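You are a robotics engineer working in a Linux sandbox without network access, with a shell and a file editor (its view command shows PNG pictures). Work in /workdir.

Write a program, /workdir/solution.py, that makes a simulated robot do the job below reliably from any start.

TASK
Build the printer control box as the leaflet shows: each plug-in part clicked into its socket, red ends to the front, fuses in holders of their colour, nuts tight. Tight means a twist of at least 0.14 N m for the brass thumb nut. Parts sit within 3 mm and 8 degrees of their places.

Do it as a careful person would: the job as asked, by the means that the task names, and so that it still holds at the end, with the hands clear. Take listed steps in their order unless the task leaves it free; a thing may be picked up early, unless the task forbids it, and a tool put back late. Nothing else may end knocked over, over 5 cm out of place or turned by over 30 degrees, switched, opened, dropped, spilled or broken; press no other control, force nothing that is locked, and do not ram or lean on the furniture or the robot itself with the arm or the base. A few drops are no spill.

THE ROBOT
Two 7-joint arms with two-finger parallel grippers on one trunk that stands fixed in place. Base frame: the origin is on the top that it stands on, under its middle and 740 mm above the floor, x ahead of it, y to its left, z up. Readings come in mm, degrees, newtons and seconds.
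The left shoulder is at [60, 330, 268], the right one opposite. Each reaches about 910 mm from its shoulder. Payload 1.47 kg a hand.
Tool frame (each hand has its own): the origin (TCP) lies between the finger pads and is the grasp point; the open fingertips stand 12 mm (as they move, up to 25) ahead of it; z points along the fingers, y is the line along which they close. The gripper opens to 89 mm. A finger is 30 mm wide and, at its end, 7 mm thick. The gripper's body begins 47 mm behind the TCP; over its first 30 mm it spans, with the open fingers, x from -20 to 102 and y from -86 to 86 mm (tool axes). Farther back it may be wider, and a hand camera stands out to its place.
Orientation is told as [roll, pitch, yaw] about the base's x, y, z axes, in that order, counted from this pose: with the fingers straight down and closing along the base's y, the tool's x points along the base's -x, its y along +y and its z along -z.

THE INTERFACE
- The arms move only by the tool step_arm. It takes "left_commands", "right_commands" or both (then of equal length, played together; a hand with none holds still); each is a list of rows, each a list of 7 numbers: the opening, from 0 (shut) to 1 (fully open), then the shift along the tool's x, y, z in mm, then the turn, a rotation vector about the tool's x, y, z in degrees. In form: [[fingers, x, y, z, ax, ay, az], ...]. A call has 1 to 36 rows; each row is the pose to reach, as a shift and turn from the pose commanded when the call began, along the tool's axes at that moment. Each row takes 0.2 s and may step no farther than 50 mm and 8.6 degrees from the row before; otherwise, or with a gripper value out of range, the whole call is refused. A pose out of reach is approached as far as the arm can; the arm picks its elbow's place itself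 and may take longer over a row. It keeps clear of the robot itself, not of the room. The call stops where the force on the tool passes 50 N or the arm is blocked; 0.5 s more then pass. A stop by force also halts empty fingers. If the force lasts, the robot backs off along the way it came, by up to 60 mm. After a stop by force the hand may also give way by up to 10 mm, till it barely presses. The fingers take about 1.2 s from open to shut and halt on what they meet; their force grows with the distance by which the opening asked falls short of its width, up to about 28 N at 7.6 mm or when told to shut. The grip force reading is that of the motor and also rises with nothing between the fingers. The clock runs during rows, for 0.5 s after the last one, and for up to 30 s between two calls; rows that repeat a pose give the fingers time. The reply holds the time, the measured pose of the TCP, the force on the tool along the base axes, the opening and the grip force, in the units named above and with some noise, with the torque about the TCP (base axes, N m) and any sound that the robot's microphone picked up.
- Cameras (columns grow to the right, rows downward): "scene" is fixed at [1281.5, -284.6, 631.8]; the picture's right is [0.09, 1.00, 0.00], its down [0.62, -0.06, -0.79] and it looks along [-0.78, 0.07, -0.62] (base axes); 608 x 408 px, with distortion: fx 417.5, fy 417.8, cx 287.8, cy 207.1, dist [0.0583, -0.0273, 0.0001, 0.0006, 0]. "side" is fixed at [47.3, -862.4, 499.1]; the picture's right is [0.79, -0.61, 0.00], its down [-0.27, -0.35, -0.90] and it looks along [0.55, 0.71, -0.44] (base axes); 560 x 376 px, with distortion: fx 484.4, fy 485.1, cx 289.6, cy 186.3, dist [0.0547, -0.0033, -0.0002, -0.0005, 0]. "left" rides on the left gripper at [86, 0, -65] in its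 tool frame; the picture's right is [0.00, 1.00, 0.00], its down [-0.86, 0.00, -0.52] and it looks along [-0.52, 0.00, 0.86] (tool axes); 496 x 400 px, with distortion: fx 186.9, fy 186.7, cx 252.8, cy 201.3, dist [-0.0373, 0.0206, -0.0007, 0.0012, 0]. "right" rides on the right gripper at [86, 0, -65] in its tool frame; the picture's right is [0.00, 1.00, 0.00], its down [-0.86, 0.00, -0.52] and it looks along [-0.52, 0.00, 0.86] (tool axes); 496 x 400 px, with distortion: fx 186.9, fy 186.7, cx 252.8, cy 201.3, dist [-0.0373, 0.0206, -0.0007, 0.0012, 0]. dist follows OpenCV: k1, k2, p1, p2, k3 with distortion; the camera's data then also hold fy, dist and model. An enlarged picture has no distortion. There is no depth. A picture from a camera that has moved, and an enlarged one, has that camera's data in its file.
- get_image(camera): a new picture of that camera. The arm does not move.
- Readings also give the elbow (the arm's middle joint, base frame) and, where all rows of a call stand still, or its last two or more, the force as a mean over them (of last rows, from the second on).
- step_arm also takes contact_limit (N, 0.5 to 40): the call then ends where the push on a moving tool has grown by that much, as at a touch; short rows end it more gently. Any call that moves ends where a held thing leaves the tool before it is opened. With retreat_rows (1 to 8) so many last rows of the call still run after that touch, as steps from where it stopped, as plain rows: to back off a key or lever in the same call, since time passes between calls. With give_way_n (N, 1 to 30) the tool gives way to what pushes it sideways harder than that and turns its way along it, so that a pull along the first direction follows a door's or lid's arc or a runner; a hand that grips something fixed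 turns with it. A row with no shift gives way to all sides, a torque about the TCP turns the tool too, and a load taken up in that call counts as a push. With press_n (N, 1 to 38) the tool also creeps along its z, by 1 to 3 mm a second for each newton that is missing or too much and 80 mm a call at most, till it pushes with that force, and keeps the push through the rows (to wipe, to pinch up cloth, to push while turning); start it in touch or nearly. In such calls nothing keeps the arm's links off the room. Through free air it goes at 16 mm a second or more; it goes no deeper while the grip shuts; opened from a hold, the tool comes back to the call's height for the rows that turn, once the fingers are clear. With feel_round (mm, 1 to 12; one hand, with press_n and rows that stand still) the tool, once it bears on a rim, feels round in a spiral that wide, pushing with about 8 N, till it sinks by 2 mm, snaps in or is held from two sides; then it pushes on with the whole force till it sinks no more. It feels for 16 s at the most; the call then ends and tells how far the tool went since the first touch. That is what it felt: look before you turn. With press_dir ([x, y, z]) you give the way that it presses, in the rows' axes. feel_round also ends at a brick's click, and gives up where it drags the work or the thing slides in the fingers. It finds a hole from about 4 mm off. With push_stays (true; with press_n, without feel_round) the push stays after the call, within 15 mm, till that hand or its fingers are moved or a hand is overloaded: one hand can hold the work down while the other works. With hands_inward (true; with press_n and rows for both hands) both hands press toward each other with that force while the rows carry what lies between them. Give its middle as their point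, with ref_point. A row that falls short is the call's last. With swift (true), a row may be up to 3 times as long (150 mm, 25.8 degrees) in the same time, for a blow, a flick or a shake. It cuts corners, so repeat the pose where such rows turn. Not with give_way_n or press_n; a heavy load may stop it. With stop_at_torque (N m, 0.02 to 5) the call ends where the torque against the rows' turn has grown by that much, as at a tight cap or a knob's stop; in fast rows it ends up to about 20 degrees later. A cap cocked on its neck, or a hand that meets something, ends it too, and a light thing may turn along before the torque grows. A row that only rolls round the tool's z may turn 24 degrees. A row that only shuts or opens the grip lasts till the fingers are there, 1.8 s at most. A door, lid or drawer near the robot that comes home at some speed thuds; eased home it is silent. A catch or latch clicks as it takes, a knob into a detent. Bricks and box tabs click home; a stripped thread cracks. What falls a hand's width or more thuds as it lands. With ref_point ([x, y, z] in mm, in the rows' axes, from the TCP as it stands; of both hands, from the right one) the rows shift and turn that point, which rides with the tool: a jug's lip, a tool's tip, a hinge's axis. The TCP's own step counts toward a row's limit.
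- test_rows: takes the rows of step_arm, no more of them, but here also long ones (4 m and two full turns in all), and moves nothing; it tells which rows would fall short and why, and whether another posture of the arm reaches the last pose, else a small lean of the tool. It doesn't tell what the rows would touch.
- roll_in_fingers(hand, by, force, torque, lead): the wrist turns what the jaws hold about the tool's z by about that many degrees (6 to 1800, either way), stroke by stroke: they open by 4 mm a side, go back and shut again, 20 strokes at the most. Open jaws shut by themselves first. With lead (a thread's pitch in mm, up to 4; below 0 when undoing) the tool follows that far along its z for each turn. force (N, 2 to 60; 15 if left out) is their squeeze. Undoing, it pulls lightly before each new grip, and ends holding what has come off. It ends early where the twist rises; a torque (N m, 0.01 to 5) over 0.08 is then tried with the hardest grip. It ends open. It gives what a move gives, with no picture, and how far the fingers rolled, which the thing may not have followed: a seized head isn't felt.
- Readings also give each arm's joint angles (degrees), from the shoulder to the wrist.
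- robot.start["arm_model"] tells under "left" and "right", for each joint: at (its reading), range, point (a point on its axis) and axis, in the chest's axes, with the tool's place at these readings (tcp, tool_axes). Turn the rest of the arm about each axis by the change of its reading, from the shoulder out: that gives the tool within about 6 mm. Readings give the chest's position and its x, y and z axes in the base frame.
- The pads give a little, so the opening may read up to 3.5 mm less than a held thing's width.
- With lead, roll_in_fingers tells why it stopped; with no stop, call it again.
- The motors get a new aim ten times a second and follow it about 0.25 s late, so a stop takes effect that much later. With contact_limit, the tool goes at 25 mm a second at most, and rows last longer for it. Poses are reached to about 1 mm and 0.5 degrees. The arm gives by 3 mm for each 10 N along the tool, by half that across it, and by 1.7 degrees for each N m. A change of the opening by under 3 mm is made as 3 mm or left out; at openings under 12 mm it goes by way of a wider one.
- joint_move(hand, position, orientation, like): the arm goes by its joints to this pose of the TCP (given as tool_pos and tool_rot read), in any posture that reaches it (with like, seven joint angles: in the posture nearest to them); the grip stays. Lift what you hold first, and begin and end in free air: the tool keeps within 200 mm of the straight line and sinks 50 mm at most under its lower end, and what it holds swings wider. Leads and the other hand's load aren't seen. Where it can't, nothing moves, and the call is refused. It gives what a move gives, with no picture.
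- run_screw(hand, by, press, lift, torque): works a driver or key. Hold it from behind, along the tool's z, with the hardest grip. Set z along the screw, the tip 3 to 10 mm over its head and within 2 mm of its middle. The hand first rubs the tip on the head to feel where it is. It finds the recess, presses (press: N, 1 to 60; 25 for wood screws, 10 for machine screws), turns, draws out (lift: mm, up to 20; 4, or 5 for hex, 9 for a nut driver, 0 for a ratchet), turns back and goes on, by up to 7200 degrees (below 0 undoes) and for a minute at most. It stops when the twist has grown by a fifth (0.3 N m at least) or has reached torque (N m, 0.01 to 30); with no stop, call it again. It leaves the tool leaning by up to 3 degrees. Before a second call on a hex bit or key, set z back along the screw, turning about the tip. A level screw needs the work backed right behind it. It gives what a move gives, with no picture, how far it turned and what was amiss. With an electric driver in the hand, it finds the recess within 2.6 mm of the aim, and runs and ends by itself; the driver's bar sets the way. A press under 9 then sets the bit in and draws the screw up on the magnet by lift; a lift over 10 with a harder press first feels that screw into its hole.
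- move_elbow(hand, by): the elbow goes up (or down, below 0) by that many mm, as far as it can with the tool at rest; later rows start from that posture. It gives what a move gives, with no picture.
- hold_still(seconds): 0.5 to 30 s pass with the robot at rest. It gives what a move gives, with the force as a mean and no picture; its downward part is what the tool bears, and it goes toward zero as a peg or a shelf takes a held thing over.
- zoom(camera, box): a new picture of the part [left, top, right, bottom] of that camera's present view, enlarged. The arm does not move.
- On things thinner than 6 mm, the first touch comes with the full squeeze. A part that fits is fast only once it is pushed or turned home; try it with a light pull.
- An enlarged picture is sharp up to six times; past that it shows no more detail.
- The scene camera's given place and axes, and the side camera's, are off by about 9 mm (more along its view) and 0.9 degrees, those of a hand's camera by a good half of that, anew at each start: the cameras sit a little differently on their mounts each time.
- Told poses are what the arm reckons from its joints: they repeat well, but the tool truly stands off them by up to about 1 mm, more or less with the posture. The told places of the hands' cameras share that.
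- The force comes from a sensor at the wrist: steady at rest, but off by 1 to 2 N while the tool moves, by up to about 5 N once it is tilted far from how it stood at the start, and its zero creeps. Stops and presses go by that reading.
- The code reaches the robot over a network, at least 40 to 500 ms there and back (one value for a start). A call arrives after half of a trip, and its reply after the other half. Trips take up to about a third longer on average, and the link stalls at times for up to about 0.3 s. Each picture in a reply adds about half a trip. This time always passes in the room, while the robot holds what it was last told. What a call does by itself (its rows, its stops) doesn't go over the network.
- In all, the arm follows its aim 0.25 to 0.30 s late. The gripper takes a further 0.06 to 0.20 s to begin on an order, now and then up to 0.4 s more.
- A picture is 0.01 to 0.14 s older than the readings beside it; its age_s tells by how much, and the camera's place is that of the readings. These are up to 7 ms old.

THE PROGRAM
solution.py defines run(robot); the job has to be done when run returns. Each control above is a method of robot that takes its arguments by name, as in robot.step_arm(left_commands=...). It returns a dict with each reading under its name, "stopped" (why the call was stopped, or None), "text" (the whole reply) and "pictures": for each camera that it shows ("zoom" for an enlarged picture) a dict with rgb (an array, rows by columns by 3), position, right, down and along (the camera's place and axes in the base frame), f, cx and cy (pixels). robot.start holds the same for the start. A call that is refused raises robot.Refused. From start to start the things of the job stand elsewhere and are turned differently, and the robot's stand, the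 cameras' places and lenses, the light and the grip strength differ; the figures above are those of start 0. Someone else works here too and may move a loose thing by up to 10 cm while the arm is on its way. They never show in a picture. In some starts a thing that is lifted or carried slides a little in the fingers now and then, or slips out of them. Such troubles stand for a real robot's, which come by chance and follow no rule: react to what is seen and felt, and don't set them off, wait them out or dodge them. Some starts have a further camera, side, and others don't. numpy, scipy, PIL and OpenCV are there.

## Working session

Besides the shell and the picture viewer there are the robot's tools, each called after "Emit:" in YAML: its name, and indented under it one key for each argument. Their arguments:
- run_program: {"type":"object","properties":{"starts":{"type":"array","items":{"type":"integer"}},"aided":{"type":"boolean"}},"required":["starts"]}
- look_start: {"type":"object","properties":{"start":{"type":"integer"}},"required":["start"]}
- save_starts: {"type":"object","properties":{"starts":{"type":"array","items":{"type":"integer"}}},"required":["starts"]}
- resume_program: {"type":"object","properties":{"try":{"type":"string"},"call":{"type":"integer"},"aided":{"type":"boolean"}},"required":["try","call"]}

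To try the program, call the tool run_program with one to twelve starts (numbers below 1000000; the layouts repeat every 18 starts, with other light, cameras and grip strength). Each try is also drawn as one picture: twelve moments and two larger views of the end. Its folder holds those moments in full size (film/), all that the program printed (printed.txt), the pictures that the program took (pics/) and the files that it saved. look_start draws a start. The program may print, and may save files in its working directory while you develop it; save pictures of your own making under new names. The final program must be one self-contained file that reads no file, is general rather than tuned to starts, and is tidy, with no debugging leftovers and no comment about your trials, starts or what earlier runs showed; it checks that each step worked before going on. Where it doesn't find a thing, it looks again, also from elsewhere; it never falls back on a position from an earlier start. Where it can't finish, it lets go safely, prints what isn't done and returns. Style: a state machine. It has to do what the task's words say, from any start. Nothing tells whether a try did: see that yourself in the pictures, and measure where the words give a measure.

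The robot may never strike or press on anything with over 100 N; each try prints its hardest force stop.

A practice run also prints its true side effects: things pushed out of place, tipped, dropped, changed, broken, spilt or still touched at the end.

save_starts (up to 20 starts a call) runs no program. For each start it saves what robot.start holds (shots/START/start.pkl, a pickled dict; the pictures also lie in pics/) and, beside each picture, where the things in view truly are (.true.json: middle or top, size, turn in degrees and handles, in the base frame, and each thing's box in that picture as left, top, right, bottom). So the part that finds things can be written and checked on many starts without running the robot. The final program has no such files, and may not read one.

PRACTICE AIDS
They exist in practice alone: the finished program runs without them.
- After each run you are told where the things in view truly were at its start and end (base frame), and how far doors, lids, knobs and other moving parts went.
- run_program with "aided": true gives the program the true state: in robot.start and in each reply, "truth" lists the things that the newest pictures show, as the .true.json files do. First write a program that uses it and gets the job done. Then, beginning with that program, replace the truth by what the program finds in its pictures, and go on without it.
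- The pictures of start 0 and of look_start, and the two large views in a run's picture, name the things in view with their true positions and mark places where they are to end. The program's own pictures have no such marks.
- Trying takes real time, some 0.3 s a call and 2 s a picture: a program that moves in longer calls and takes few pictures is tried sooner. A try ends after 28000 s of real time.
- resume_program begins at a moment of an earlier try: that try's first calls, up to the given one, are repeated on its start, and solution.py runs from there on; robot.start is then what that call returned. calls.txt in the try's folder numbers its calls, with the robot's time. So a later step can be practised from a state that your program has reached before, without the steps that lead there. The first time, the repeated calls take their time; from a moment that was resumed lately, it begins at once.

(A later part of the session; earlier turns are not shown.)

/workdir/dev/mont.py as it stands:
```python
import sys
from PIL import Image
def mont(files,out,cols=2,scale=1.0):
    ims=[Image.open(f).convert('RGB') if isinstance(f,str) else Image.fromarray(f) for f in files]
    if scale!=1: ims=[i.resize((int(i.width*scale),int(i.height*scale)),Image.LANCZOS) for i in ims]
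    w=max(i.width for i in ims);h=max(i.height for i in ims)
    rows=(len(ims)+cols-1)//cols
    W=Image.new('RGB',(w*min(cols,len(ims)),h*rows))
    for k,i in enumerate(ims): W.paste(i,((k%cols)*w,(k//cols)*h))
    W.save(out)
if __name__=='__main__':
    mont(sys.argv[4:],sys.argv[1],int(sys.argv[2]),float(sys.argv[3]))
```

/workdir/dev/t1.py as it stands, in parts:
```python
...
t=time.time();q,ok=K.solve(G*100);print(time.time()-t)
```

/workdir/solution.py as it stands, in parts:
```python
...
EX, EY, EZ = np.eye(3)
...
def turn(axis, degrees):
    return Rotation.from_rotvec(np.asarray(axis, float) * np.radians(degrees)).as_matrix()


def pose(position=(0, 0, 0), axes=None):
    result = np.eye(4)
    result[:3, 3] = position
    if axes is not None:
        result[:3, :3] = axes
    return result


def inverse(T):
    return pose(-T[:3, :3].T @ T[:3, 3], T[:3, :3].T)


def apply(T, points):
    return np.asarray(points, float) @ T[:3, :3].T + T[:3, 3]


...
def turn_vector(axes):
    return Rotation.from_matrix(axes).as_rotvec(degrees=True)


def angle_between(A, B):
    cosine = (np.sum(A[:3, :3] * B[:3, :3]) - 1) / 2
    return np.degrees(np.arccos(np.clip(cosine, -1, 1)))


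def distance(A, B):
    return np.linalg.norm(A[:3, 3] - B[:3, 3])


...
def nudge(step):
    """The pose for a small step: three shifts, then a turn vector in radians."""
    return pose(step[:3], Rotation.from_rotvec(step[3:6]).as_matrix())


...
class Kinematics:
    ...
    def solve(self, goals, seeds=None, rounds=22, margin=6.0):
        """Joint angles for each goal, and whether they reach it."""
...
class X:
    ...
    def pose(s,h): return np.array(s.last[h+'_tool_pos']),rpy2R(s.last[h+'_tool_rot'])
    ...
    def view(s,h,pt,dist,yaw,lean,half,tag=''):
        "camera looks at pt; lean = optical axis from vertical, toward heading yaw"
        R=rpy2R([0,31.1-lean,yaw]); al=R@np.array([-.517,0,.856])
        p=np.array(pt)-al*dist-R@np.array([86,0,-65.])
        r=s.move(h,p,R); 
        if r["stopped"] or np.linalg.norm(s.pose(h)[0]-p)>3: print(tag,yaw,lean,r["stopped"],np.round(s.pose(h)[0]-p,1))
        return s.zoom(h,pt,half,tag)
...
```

View /workdir/pics/a.png

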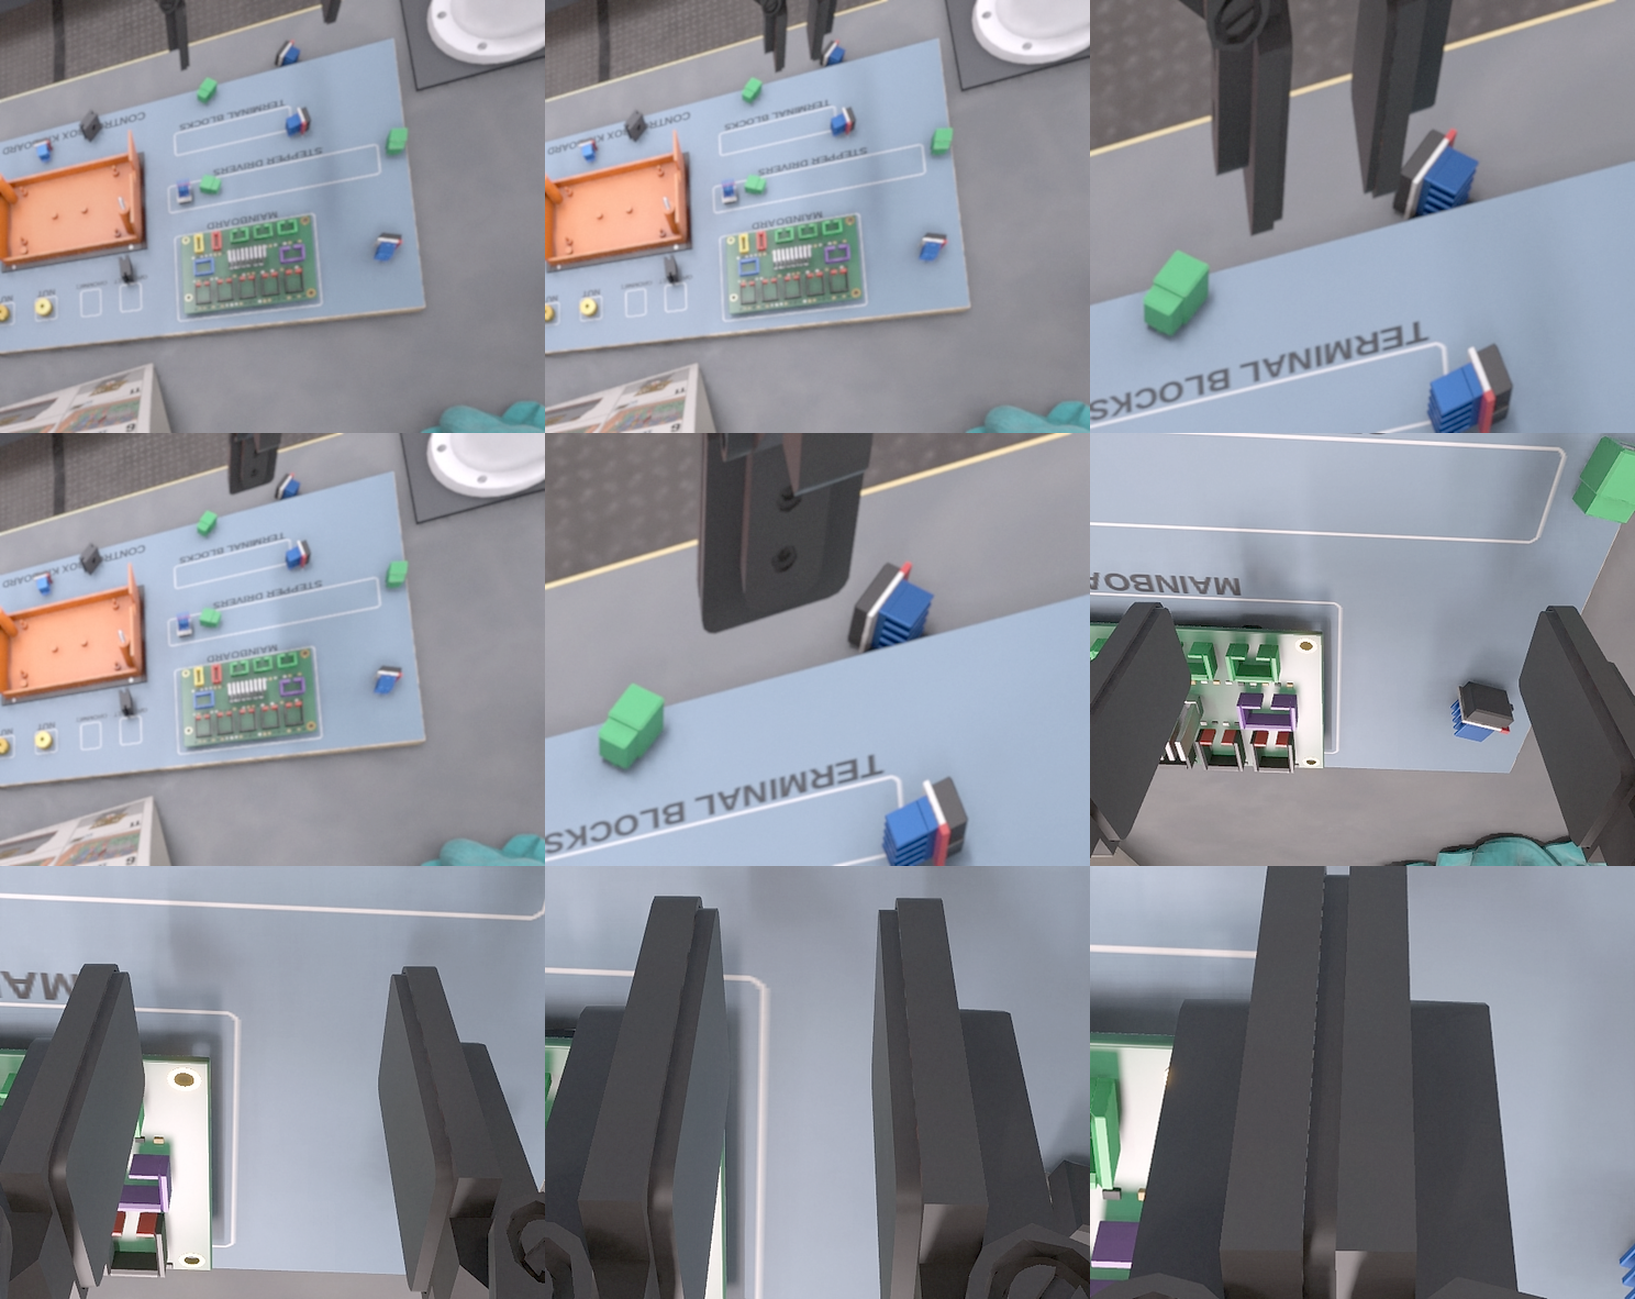

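```bash
cd /workdir && cat > dev/rect.py <<'EOF'
import pickle,json,glob,numpy as np,cv2,sys
sys.path.insert(0,'dev')
from mont import mont
out=[]
for i in range(18):
    d=pickle.load(open(f'shots/{i}/start.pkl','rb')); p=d['pictures']['scene']
    T=[t for f in glob.glob(f'shots/{i}/pics/*.true.json') for t in json.load(open(f))['things'] if 'mainboard' in t['name']][0]
    a=np.radians(T['yaw']); R=np.array([[np.cos(a),-np.sin(a)],[np.sin(a),np.cos(a)]]); o=np.array(T['centre'][:2])-R@[-212,100]
    X,Y=np.meshgrid(np.arange(-600,600,2.5),np.arange(400,-250,-2.5))
    P=np.dstack([np.dstack([X,Y])@R.T+o,X*0+T['foot_top_z'][0]-20])-p['position']
    x=P@p['right']/(P@p['along']);y=P@p['down']/(P@p['along']);r2=x*x+y*y;k=p['dist'];s=1+k[0]*r2+k[1]*r2*r2
    im=cv2.remap(p['rgb'],(x*s*p['f']+p['cx']).astype('f4'),(y*s*p['fy']+p['cy']).astype('f4'),cv2.INTER_LINEAR)
    for yy in (200,250): cv2.line(im,(0,int((400-yy)/2.5)),(480,int((400-yy)/2.5)),(255,0,0),1)
    for b in ([60,330],[60,-330],[0,0]):
        q=R.T@(b-o); cv2.circle(im,(int((q[0]+600)/2.5),int((400-q[1])/2.5)),25 if b[0] else 3,(255,255,0),1)
    cv2.putText(im,f'{i} {o.round()}',(5,250),0,.6,(255,255,0),2)
    out.append(im)
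mont(out,'pics/a.png',4,1)
EOF
python3 dev/rect.py
```

```text
(no output)
```

View /workdir/pics/a.png

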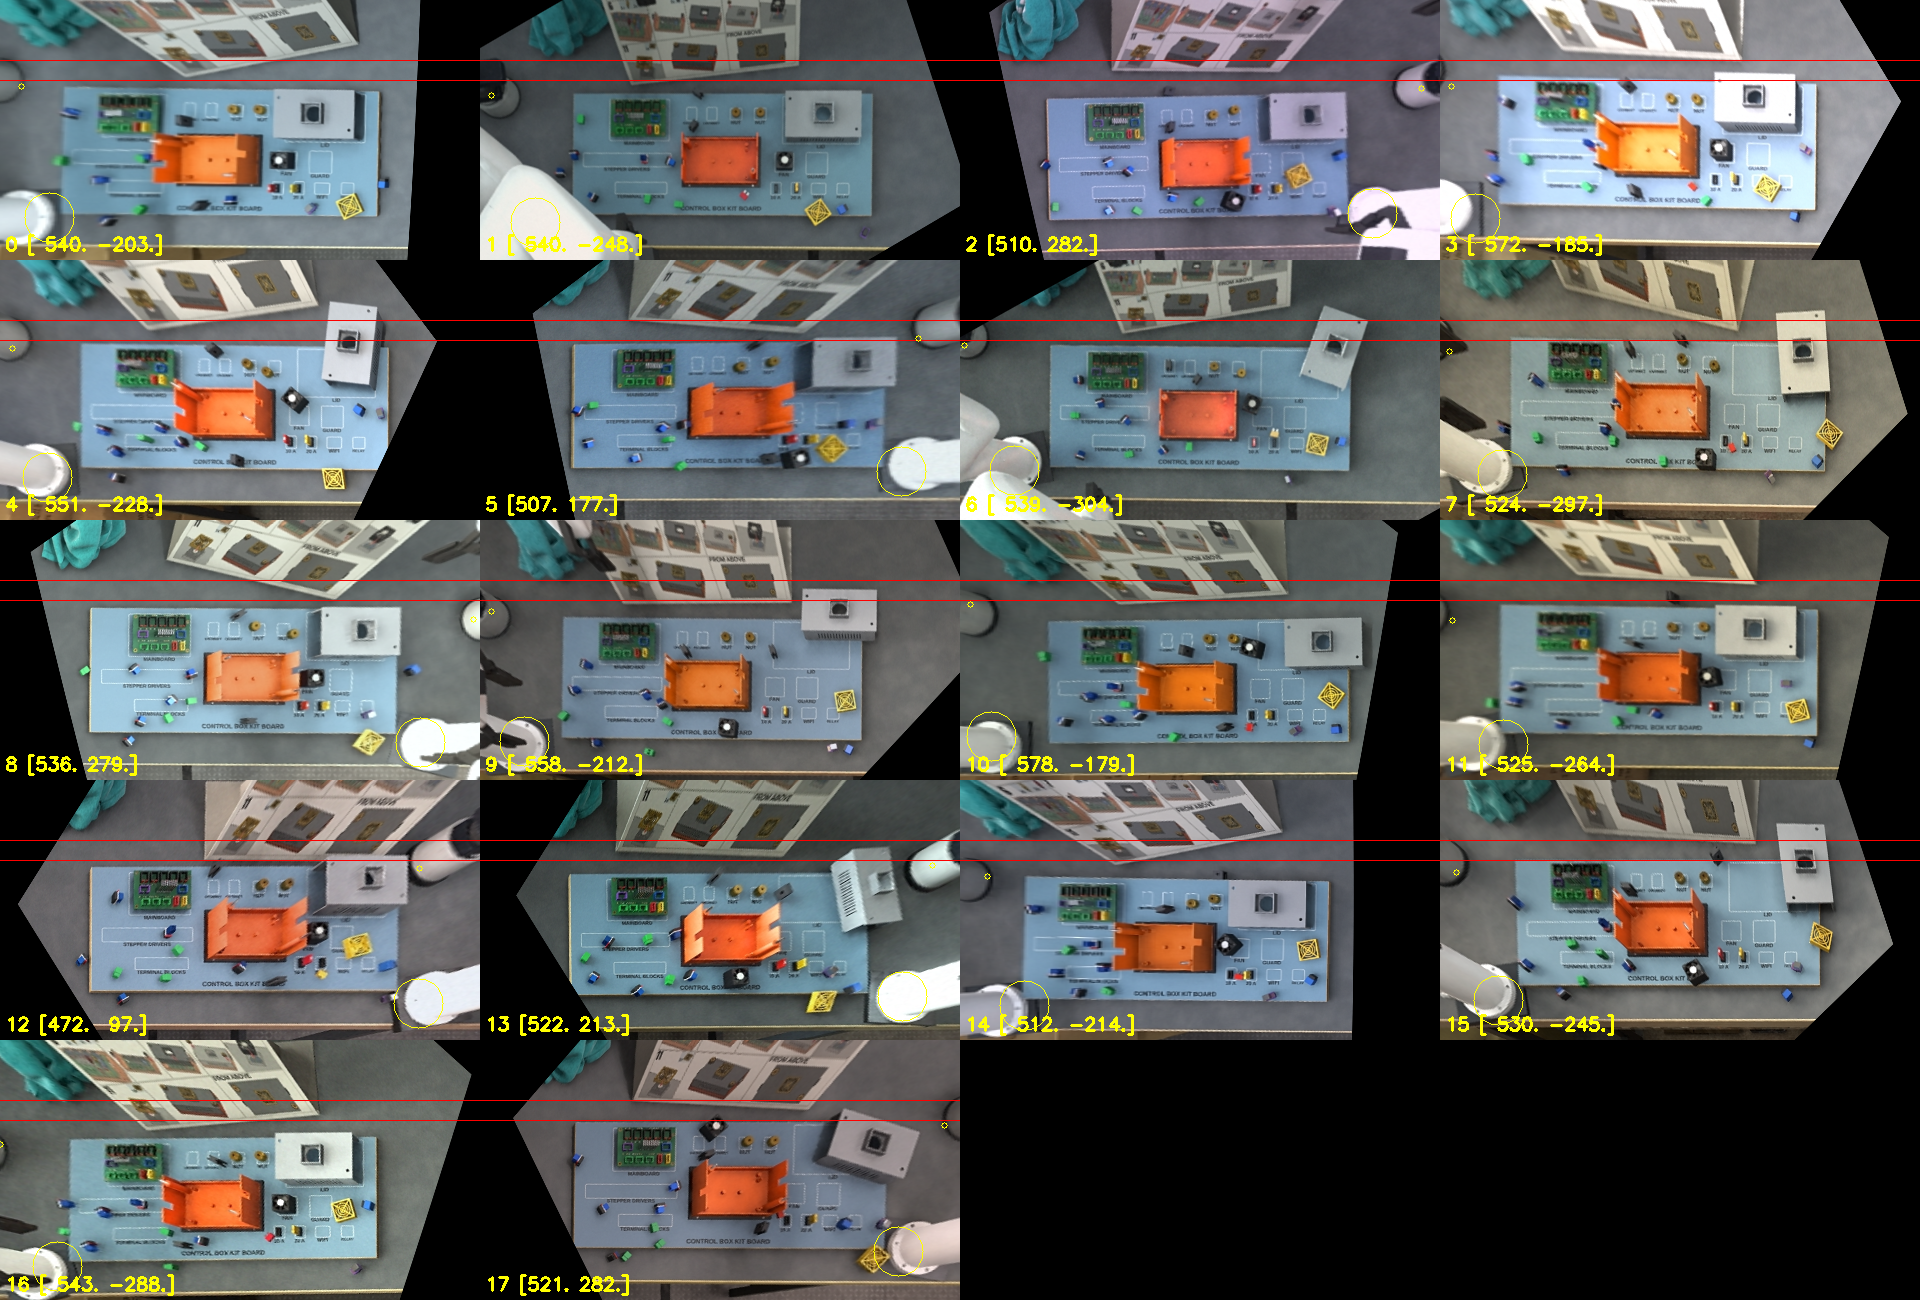

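```bash
cd /workdir && cat > src/c_shapes.py <<'EOF'
# ----------------------------------------------------------------------------
# Shapes: unions of convex solids, with points on their edges and faces
# ----------------------------------------------------------------------------
@dataclass
class Solid:
    corners: np.ndarray
    stuff: str


def block(stuff, xs, ys, zs, bevel=0.0):
    """A box with optional bevelled edges; a single number is a size about zero."""
    spans = np.array([(-s / 2, s / 2) if np.isscalar(s) else s for s in (xs, ys, zs)], float)
    corners = np.array(list(itertools.product(*spans)))
    if bevel:
        inward = bevel * np.sign(spans.mean(1) - corners)
        corners = np.vstack([corners + inward * (1 - axis) for axis in np.eye(3)])
    return Solid(corners, stuff)


def prism(stuff, axis, span, outline):
    """A convex outline, given in the two other axes, drawn out along an axis."""
    span = (-span / 2, span / 2) if np.isscalar(span) else span
    return Solid(np.array([np.insert(np.array(p, float), axis, s) for s in span for p in outline]), stuff)


def rod(stuff, centre, radius, span, axis=2, sides=16):
    angles = np.arange(sides) * 2 * np.pi / sides
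    radius *= 2 / (1 + np.cos(np.pi / sides))
    return prism(stuff, axis, span, np.array(centre) + radius * np.c_[np.cos(angles), np.sin(angles)])


def collar(stuff, centre, inner, wall, zs, bevel, gap=0.0, front=None):
    """Four walls round an opening, bevelled at its mouth; a gap in the front wall is a keyway."""
    (x, y), (a, b), (z0, z1) = centre, np.array(inner) / 2, zs

    def profile(at, half, sign):
        steps = [(0, z0), (wall, z0), (wall, z1), (bevel, z1), (0, z1 - bevel * np.sign(z1 - z0))]
        return [(at + sign * (half + d), z) for d, z in steps]

    walls = [prism(stuff, 1, (y - b - wall, y + b + wall), profile(x, a, sign)) for sign in (-1, 1)]
    walls.append(prism(stuff, 0, (x - a, x + a), profile(y, b, 1)))
    spans = [(x - a, x - gap / 2), (x + gap / 2, x + a)] if gap else [(x - a, x + a)]
    return walls + [prism(front or stuff, 0, span, profile(y, b, -1)) for span in spans]


def face_planes(corners):
    planes = []
    for plane in ConvexHull(corners).equations:
        if not planes or np.max(np.array(planes)[:, :3] @ plane[:3]) < 0.99999:
            planes.append(plane)
    return np.array(planes)


class Shape:
    """What a thing looks like: its solids, and points along the edges that can show."""

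    def __init__(self, solids, spacing=1.5):
        self.solids = solids
        self.faces = [face_planes(solid.corners) for solid in solids]
        self.planes = np.vstack(self.faces).astype(np.float32)
        self.first_plane = np.cumsum([0] + [len(f) for f in self.faces[:-1]])
        corners = np.vstack([solid.corners for solid in solids])
        self.hull = corners[ConvexHull(corners).vertices]
        self.low, self.high = corners.min(0), corners.max(0)
        self.middle = (self.low + self.high) / 2
        self.radius = np.linalg.norm(self.hull - self.middle, axis=1).max()
        self._sample_edges(spacing)

    def inside(self, points):
        """For each point and each solid, whether the point lies in it."""
        depth = points.astype(np.float32) @ self.planes[:, :3].T + self.planes[:, 3]
        return np.maximum.reduceat(depth, self.first_plane, axis=1) < 0

    def _sample_edges(self, spacing):
        rows = []
        for index, (solid, planes) in enumerate(zip(self.solids, self.faces)):
            on = np.abs(solid.corners @ planes[:, :3].T + planes[:, 3]) < 1e-4
            for f, g in zip(*np.nonzero(np.triu(on.T.astype(int) @ on, 1) == 2)):
                a, b = solid.corners[on[:, f] & on[:, g]]
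                length = np.linalg.norm(b - a)
                count = max(int(round(length / spacing)), length > 0.3 * spacing)
                rows += [[*(a + (b - a) * (k + 0.5) / count), *((b - a) / length), *planes[f, :3], *planes[g, :3], index]
                         for k in range(count)]
        rows = np.array(rows)
        points, first, second = rows[:, :3], rows[:, 6:9], rows[:, 9:12]
        stuffs = np.array([solid.stuff for solid in self.solids])
        alike = stuffs[rows[:, 12].astype(int), None] == stuffs
        bend = np.sum(first * second, 1, keepdims=True)
        over = [self.inside(points + 0.06 * n - 0.12 * (m - bend * n)) for n, m in ((first, second), (second, first))]
        past = [self.inside(points - 0.02 * n + 0.12 * (m - bend * n)) for n, m in ((first, second), (second, first))]
        covered = self.inside(points + 0.06 * (first + second)).any(1)
        flush = ~covered & ((past[0] & alike).any(1) | (past[1] & alike).any(1))
        keep = ~flush & ~(over[0].any(1) & over[1].any(1))
        self.edge_points, self.edge_ways = points[keep], rows[keep, 3:6]
        self.edge_normals = np.stack([first[keep], second[keep]])
        self.edge_soft = bend[keep, 0] > 0.9
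        self.edge_solid = rows[keep, 12].astype(int)

    def hides(self, points, eye, grow=-0.03):
        """Whether the shape lies between each point and the eye (all in the shape's frame)."""
        start = points.astype(np.float32) @ self.planes[:, :3].T + (self.planes[:, 3] - np.float32(grow))
        end = self.planes[:, :3] @ eye.astype(np.float32) + (self.planes[:, 3] - np.float32(grow))
        with np.errstate(divide="ignore", invalid="ignore"):
            crossing = start / (start - end)
        entering = start >= end
        enter = np.maximum.reduceat(np.where(entering, crossing, 0), self.first_plane, axis=1)
        leave = np.minimum.reduceat(np.where(entering, 1, crossing), self.first_plane, axis=1)
        return (np.maximum(enter, 0) < np.minimum(leave, 1)).any(1)

    def seen_edges(self, eye):
        sight = eye - self.edge_points
        sight /= np.linalg.norm(sight, axis=1, keepdims=True)
        facing = np.sum(self.edge_normals * sight, 2) > 0
        chosen = np.nonzero(np.where(self.edge_soft, facing[0] != facing[1], facing.any(0)))[0]
        return chosen[~self.hides(self.edge_points[chosen], eye)]


EOF
cat > src/e_vision.py <<'EOF'
# ----------------------------------------------------------------------------
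# Pictures, and fitting a shape's edges to them
# ----------------------------------------------------------------------------
class View:
    """An undistorted picture with its camera's pose."""

    def __init__(self, picture, correction=None):
        self.rgb = np.ascontiguousarray(picture["rgb"], dtype=np.uint8)
        axes = np.array([picture["right"], picture["down"], picture["along"]]).T
        self.told = pose(picture["position"], Rotation.from_matrix(axes).as_matrix())
        self.camera = self.told if correction is None else self.told @ correction
        self.f, self.centre = float(picture["f"]), np.array([picture["cx"], picture["cy"]], float)
        self.size = np.array(self.rgb.shape[1::-1])
        self.screens = []  # (shape, pose) of things that may stand in front of what is looked at
        self._tones = None

    @property
    def eye(self):
        return self.camera[:3, 3]

    @property
    def tones(self):
        """The picture, smoothed, with the contrast of dark parts raised."""
        if self._tones is None:
            self._tones = cv2.GaussianBlur(48.4 * (self.rgb.astype(np.float32) / 16 + 0.3) ** 0.6, (0, 0), 0.7)
        return self._tones

    def project(self, points):
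        local = (np.asarray(points) - self.eye) @ self.camera[:3, :3]
        return self.centre + self.f * local[..., :2] / np.maximum(local[..., 2:], 1.0)

    def rays(self, pixels):
        flat = (np.asarray(pixels, float) - self.centre) / self.f
        return flat @ self.camera[:3, :2].T + self.camera[:3, 2]

    def on_level(self, pixels, z):
        rays = self.rays(pixels)
        return self.eye + rays * ((z - self.eye[2]) / rays[..., 2:])

    def shows(self, pixels, border=0):
        return np.all((pixels >= border) & (pixels <= self.size - 1 - border), axis=-1)

    def screened(self, points, grow=0.6):
        hidden = np.zeros(len(points), bool)
        for shape, T in self.screens:
            back = inverse(T)
            hidden |= shape.hides(apply(back, points), apply(back, self.eye), grow)
        return hidden


def sample(image, pixels):
    pixels = pixels.astype(np.float32)
    return cv2.remap(image, pixels[..., 0], pixels[..., 1], cv2.INTER_LINEAR, borderMode=cv2.BORDER_REPLICATE)


def visible_edges(shape, T, view):
    chosen = shape.seen_edges(apply(inverse(T), view.eye))
    chosen = chosen[view.shows(view.project(apply(T, shape.edge_points[chosen])), 3)]
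    return chosen[~view.screened(apply(T, shape.edge_points[chosen]))]


@dataclass
class Match:
    """For each edge point: how far off the picture's edge lies, and how that changes with the point."""

    points: np.ndarray
    gaps: np.ndarray
    slopes: np.ndarray
    strengths: np.ndarray


def match_edges(shape, T, view, chosen, reach):
    points = apply(T, shape.edge_points[chosen])
    if not len(points):
        return Match(points, np.zeros(0), np.zeros((0, 3)), np.zeros(0))
    pixels = view.project(points)
    along = view.project(points + 0.1 * shape.edge_ways[chosen] @ T[:3, :3].T) - pixels
    along /= np.linalg.norm(along, axis=1, keepdims=True) + 1e-9
    across = along[:, ::-1] * (1, -1)
    steps = np.arange(-int(2 * reach + 3), int(2 * reach + 3) + 1)
    line = pixels[:, None] + steps[None, :, None] * across[:, None]
    before, on, after = (sample(view.tones, line + k * along[:, None]) for k in (-1.5, 0, 1.5))
    profile = (before + on + after) / 3
    rise = np.linalg.norm(profile[:, 2:] - profile[:, :-2], axis=2) / 2
    sideways = np.linalg.norm(after - before, axis=2)[:, 2:-2] / 3
    left, mid, right = rise[:, :-2], rise[:, 1:-1], rise[:, 2:]
    clean = np.maximum(mid - 1.5 * sideways - 0.5, 0) * ((mid >= left) & (mid > right))
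    worth = clean / (clean + 4.0)
    best = np.argmax(np.sqrt(clean) * worth * np.exp(-0.5 * (steps[2:-2] / reach) ** 2), axis=1)
    pick = np.arange(len(points)), best
    gaps = steps[2:-2][best] + np.clip(0.5 * (right[pick] - left[pick]) / (2 * mid[pick] - left[pick] - right[pick] + 1e-6), -0.5, 0.5)
    local = (points - view.eye) @ view.camera[:3, :3]
    slopes = np.c_[across, -np.sum(across * local[:, :2], 1) / local[:, 2]] * (view.f / local[:, 2:])
    return Match(points, gaps, slopes @ view.camera[:3, :3].T, worth[pick])


def pose_rows(match, T):
    """How each gap closes with a nudge of T in its own frame."""
    return np.hstack([match.slopes @ T[:3, :3], np.cross(match.points - T[:3, 3], match.slopes) @ T[:3, :3]])


def robust_step(rows, gaps, strengths, reach, stiffness, pull=0.0):
    """Least squares that sets outliers aside; stiffness and pull are a prior on the step."""
    step = np.zeros(rows.shape[1])
    for width in (2.5 * reach, 1.5 * reach, max(reach, 1.2)):
        weights = strengths * np.maximum(1 - ((gaps - rows @ step) / width) ** 2, 0) ** 2
        step = np.linalg.solve((rows.T * weights) @ rows + np.diag(stiffness), (rows.T * weights) @ gaps + stiffness * pull)
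    return step


def edge_score(matches):
    """The share of the edges that the pictures bear out."""
    gaps, strengths = (np.concatenate([getattr(m, name) for m in matches]) for name in ("gaps", "strengths"))
    return float(np.sum(strengths * np.exp(-0.5 * gaps**2)) / (len(gaps) + 5))


FREE = np.array([0.3, 0.3, 0.3, 30.0, 30.0, 30.0])


def fit_edges(shape, T, views, reaches=(5, 3, 2, 1.3, 1.3), stiffness=FREE, anchor=None):
    """The pose near T at which the shape's edges lie on those of the pictures, and its score."""
    seen_at = None
    for reach in reaches:
        if seen_at is None or angle_between(seen_at, T) > 1.5 or distance(seen_at, T) > 1.0:
            seen_at, chosen = T, [visible_edges(shape, T, view) for view in views]
        matches = [match_edges(shape, T, view, c, reach) for view, c in zip(views, chosen)]
        pull = 0.0
        if anchor is not None:
            back = inverse(T) @ anchor
            pull = np.r_[back[:3, 3], np.radians(turn_vector(back[:3, :3]))]
        T = T @ nudge(robust_step(np.vstack([pose_rows(m, T) for m in matches]), np.concatenate([m.gaps for m in matches]),
                                  np.concatenate([m.strengths for m in matches]), reach, stiffness, pull))
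    return T, edge_score(matches)


EOF
cat > dev/build.py <<'EOF'
import glob,sys
def build(upto='z',out=None,extra=()):
    s=''.join(open(f).read() for f in sorted(glob.glob('/workdir/src/*.py')) if f.split('/')[-1][0]<=upto)
    s=s.rstrip('\n')+'\n'+''.join('\n\n'+open(f).read() for f in extra)
    if out: open(out,'w').write(s)
    return s
if __name__=='__main__':
    build('z','/workdir/dev/core.py'); build('z','/workdir/solution.py',sys.argv[1:])
EOF
cat > dev/meas.py <<'EOF'
import sys,pickle; sys.path.insert(0,'/workdir/dev')
import build; build.build('z','/workdir/dev/core.py')
from core import *
from mont import mont
np.set_printoptions(precision=2,suppress=True,linewidth=170)
def overlay(shape,T,v,scale=2,crop=False,gamma=1.0,col=(255,0,255),im=None):
    if im is None: im=cv2.resize((255*(v.rgb/255.)**gamma).astype('uint8'),None,fx=scale,fy=scale,interpolation=cv2.INTER_CUBIC)
    c=visible_edges(shape,T,v); P=(v.project(apply(T,shape.edge_points[c]))+.5)*scale-.5
    for p in P: cv2.circle(im,(int(p[0]*16),int(p[1]*16)),14,col,-1,cv2.LINE_AA,4)
    if crop:
        m=(v.project(apply(T,shape.middle))*scale).astype(int); r=int(crop)
        im=np.pad(im,((r,r),(r,r),(0,0)))[max(0,m[1]):m[1]+2*r,max(0,m[0]):m[0]+2*r]
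    return im
def fit_model(make,params,groups,free=None,reaches=(6,4,3,2,2,1.5,1.3,1.3),spacing=1.0,C=None,fitC=False,view_sigma=0.4,prior=0.5):
    """groups: list of [T, views]; each view gets its own small shift."""
    params=dict(params); free=list(params) if free is None else free
    C=np.eye(4) if C is None else C
    views=[v for g in groups for v in g[1]]
    for v in views:
        if not hasattr(v,'off'): v.off=np.zeros(6)
    nP=len(free); nG=len(groups); nV=len(views)
    def setcam(v): v.camera=v.told@getattr(v,'C',C)@nudge(v.off)
    for reach in reaches:
        S=Shape(make(**params),spacing)
        # barycentric
        ij=[]
        for p,w,si in zip(S.edge_points,S.edge_ways,S.edge_solid):
            c=S.solids[si].corners-p; t=c@w; on=np.nonzero(np.linalg.norm(c-t[:,None]*w,axis=1)<1e-3)[0]
            i,j=on[np.argmin(t[on])],on[np.argmax(t[on])]; ij.append((si,i,j,-t[i]/(t[j]-t[i])))
        off=np.cumsum([0]+[len(s.corners) for s in S.solids]); ij=np.array(ij); I=(off[ij[:,0].astype(int)]+ij[:,1]).astype(int); J=(off[ij[:,0].astype(int)]+ij[:,2]).astype(int); t=ij[:,3:]
        D=[]
        for k in free:
            c=np.vstack([s.corners for s in make(**{**params,k:params[k]+.01})]); D.append((c[I]*(1-t)+c[J]*t-S.edge_points)/.01)
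        D=np.array(D).reshape(nP,len(S.edge_points),3)
        R=[];G=[];W=[];ms=[];vi=0
        for gi,g in enumerate(groups):
            T=g[0]
            for v in g[1]:
                setcam(v); c=visible_edges(S,T,v); m=match_edges(S,T,v,c,reach); ms.append(m)
                r=np.zeros((len(c),nP+6*nG+6+6*nV))
                r[:,:nP]=np.einsum('knj,nj->nk',D[:,c],m.slopes@T[:3,:3]); r[:,nP+6*gi:nP+6*gi+6]=pose_rows(m,T)
                cr=-pose_rows(m,v.camera); r[:,nP+6*nG:nP+6*nG+6]=cr; o=nP+6*nG+6+6*vi; r[:,o:o+6]=cr; vi+=1
                R.append(r);G.append(m.gaps);W.append(m.strengths)
        vs=np.r_[[1/view_sigma**2]*3,[1/(view_sigma/400)**2]*3]*3
        st=np.r_[[prior]*nP,np.concatenate([FREE if len(g)<3 else g[2] for g in groups]),(FREE*.01 if fitC else FREE*1e12),np.tile(vs,nV)]
        pull=np.r_[np.zeros(nP+6*nG+6),np.concatenate([-v.off for v in views])]
        s=robust_step(np.vstack(R),np.concatenate(G),np.concatenate(W),reach,st,pull)
        for k,d in zip(free,s): params[k]+=d
        for gi,g in enumerate(groups): g[0]=g[0]@nudge(s[nP+6*gi:nP+6*gi+6])
        C=C@nudge(s[nP+6*nG:nP+6*nG+6])
        for vi,v in enumerate(views): v.off=v.off+s[nP+6*nG+6+6*vi:][:6]; setcam(v)
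    print('score',[round(edge_score([m]),2) for m in ms])
    print(', '.join(f'{k}={params[k]:.2f}' for k in free))
    return params,C,Shape(make(**params),spacing)
EOF
cat > dev/m_board.py <<'EOF'
from meas import *
from scipy.optimize import least_squares
L=pickle.load(open('/workdir/runs/004_start0/log1.pkl','rb'))
V=[View(d) for d in L]
# rough calibration from holes
H=np.array([[62,-40,1.6],[-62,-40,1.6],[-62,40,1.6],[62,28,1.6]])
obs={1:np.array([[75,141],[644,164],[630,531],[61,453]]),6:np.array([[817,156],[1470,180],[1394,460],[874,412]])-[793,0],11:np.array([[182,1137],[139,675],[594,709],[446,1149]])-[0,630],13:np.array([[1386,695],[1299,1143],[988,1137],[997,680]])-[793,630]}
T0=pose([332,-96,20],turn(EZ,-2))
def res(x):
    r=[]
    for i,o in obs.items():
        V[i].camera=V[i].told@nudge(x[:6]); r+=list((V[i].project(apply(T0@nudge(x[6:]),H))-o/1.6).ravel())
    return np.array(r)
s=least_squares(res,np.zeros(12)); print(s.x,np.abs(s.fun).max())
C=nudge(s.x[:6]); T=T0@nudge(s.x[6:])
def make(w,d,wall,bev,dy,dp,da,db,dh,dg,rx,ry,ra,rb,rh,wx,wy,wa,wb,wh,wg,tx,tp,ty,ta,tb,th,tg,f1,f2,fy,fa,fb,fh,hy,hd,hh,hp,ht,hb,ring,hole):
    z=1.6
    S=[block('pcb',w,d,(0,z))]
    for k in range(-2,3): S+=collar('black',(k*dp,dy),(da,db),wall,(z,z+dh),bev,dg,'red')
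    S+=collar('blue',(rx,ry),(ra,rb),wall,(z,z+rh),bev)+collar('purple',(wx,wy),(wa,wb),wall,(z,z+wh),bev,wg)
    for k in (-1,0,1): S+=collar('green',(tx+k*tp,ty),(ta,tb),wall,(z,z+th),bev,tg)
    S+=collar('red',(f1,fy),(fa,fb),wall,(z,z+fh),bev)+collar('yellow',(f2,fy),(fa,fb),wall,(z,z+fh),bev)
    S+=[block('metal',8*hp+ht,(hy-hd/2,hy+hd/2),(z,z+hb))]+[block('metal',(k*hp-ht/2,k*hp+ht/2),(hy-hd/2,hy+hd/2),(z+hb,z+hh)) for k in range(-4,5)]
    for h in H: S+=[rod('brass',h[:2],ring,(z-.5,z+.04)),rod('black',h[:2],hole,(z-.5,z+.08))]
    return S
P=dict(w=136,d=92,wall=2,bev=1,dy=27,dp=23,da=14.3,db=18.7,dh=6,dg=3.5,rx=43.6,ry=-3,ra=17.4,rb=13,rh=6,wx=-46.3,wy=-3,wa=19.3,wb=12.4,wh=6,wg=3.5,tx=-19.4,tp=24,ty=-33,ta=14,tb=10.3,th=6,tg=3.5,f1=28.4,f2=47.3,fy=-31,fa=4.9,fb=16.8,fh=7,hy=-3,hd=12,hh=20,hp=4.3,ht=2,hb=3,ring=4,hole=2.2)
g=[[T,V[:14]]]
P,C,S=fit_model(make,P,g,free=[],C=C,fitC=True,reaches=(3,2),spacing=2.5)
P,C,S=fit_model(make,P,g,free=[k for k in P if k not in('w','d')],C=C,fitC=True,reaches=(3,3,2,2,1.5,1.3,1.2,1.2),spacing=2)
print(C[:3,3],turn_vector(C[:3,:3]),g[0][0][:3,3],turn_vector(g[0][0][:3,:3]))
for i in (0,1,2,6,11,12,13): print(i,V[i].camera[:3,:3]@V[i].off[:3],np.degrees(V[i].off[3:]))
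pickle.dump(C,open('/workdir/dev/C0.pkl','wb'))
mont([overlay(S,g[0][0],V[i],1.6) for i in (2,3,9,11)],'/workdir/pics/a.png',2)
EOF
cd dev && time python3 m_board.py
```

```text
[ 7.1  -3.64  4.67  0.01  0.01  0.01  1.04 -0.61  0.36 -0.   -0.   -0.01] 0.6795708597917951Traceback (most recent call last):
  File "/workdir/dev/m_board.py", line 28, in <module>
    P,C,S=fit_model(make,P,g,free=[],C=C,fitC=True,reaches=(3,2),spacing=2.5)
          ~~~~~~~~~^^^^^^^^^^^^^^^^^^^^^^^^^^^^^^^^^^^^^^^^^^^^^^^^^^^^^^^^^^
  File "/workdir/dev/meas.py", line 24, in fit_model
    S=Shape(make(**params),spacing)
  File "/workdir/dev/core.py", line 239, in __init__
    self._sample_edges(spacing)
    ~~~~~~~~~~~~~~~~~~^^^^^^^^^
  File "/workdir/dev/core.py", line 255, in _sample_edges
    for k in range(count)]
             ~~~~~^^^^^^^
TypeError: 'numpy.bool' object cannot be interpreted as an integer

real	0m0.494s
user	0m0.563s
sys	0m0.059s
```

View /workdir/pics/a.png

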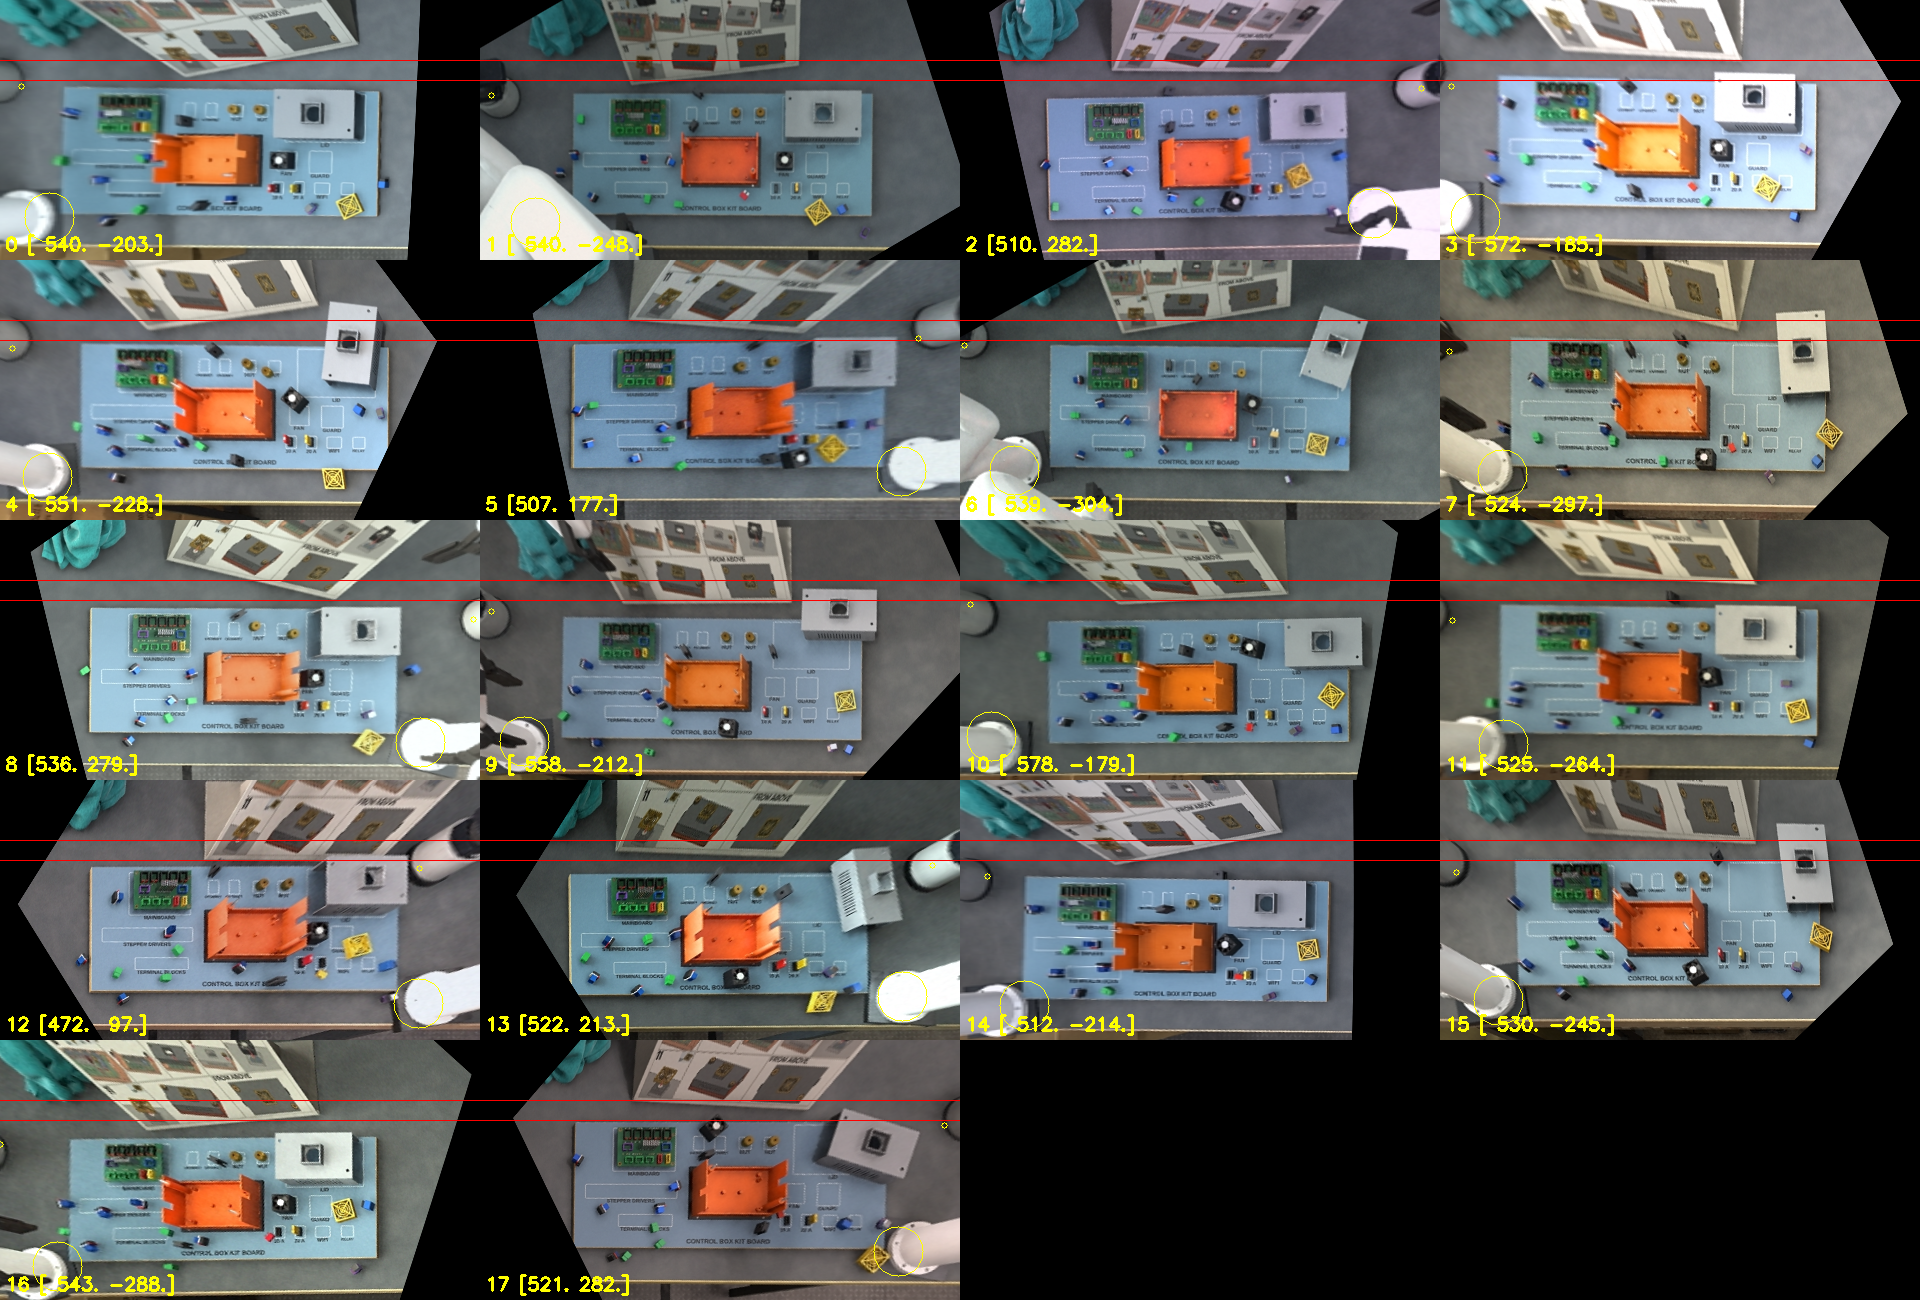

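```bash
cd /workdir && sed -i 's/count = max(int(round(length \/ spacing)), length > 0.3 \* spacing)/count = int(length \/ spacing + 0.7)/' src/c_shapes.py && cd dev && time python3 m_board.py
```

```text
[ 7.1  -3.64  4.67  0.01  0.01  0.01  1.04 -0.61  0.36 -0.   -0.   -0.01] 0.6795708597917951
score [0.46, 0.47, 0.36, 0.38, 0.39, 0.41, 0.46, 0.39, 0.42, 0.41, 0.39, 0.54, 0.53, 0.52]

score [0.58, 0.61, 0.7, 0.65, 0.63, 0.66, 0.58, 0.64, 0.64, 0.6, 0.6, 0.66, 0.65, 0.61]
wall=2.10, bev=0.81, dy=27.07, dp=23.02, da=13.64, db=18.57, dh=5.98, dg=4.03, rx=43.72, ry=-2.96, ra=17.26, rb=12.59, rh=5.99, wx=-46.06, wy=-2.97, wa=18.63, wb=11.61, wh=5.99, wg=4.04, tx=-19.03, tp=24.03, ty=-33.01, ta=13.62, tb=9.61, th=6.00, tg=4.06, f1=28.88, f2=47.86, fy=-31.01, fa=4.24, fb=16.05, fh=6.57, hy=-3.00, hd=11.78, hh=19.90, hp=4.25, ht=1.90, hb=3.40, ring=4.03, hole=2.35
[ 6.78 -3.66  4.24] [0.37 0.61 0.05] [332.82 -96.69  20.67] [ 0.1   0.02 -2.46]
0 [-0.06  0.09  0.3 ] [ 0.02  0.02 -0.01]
1 [-0.01  0.05 -0.06] [-0.    0.   -0.02]
2 [ 0.02  0.01 -0.04] [-0.   -0.01 -0.  ]
6 [-0.11 -0.05 -0.  ] [-0.    0.    0.01]
11 [ 0.08 -0.05  0.03] [-0.02 -0.    0.02]
12 [ 0.15 -0.03 -0.  ] [-0.02 -0.    0.02]
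13 [-0.05  0.11  0.37] [-0.04  0.   -0.02]
real	0m7.956s
user	0m12.858s
sys	0m0.292s
```

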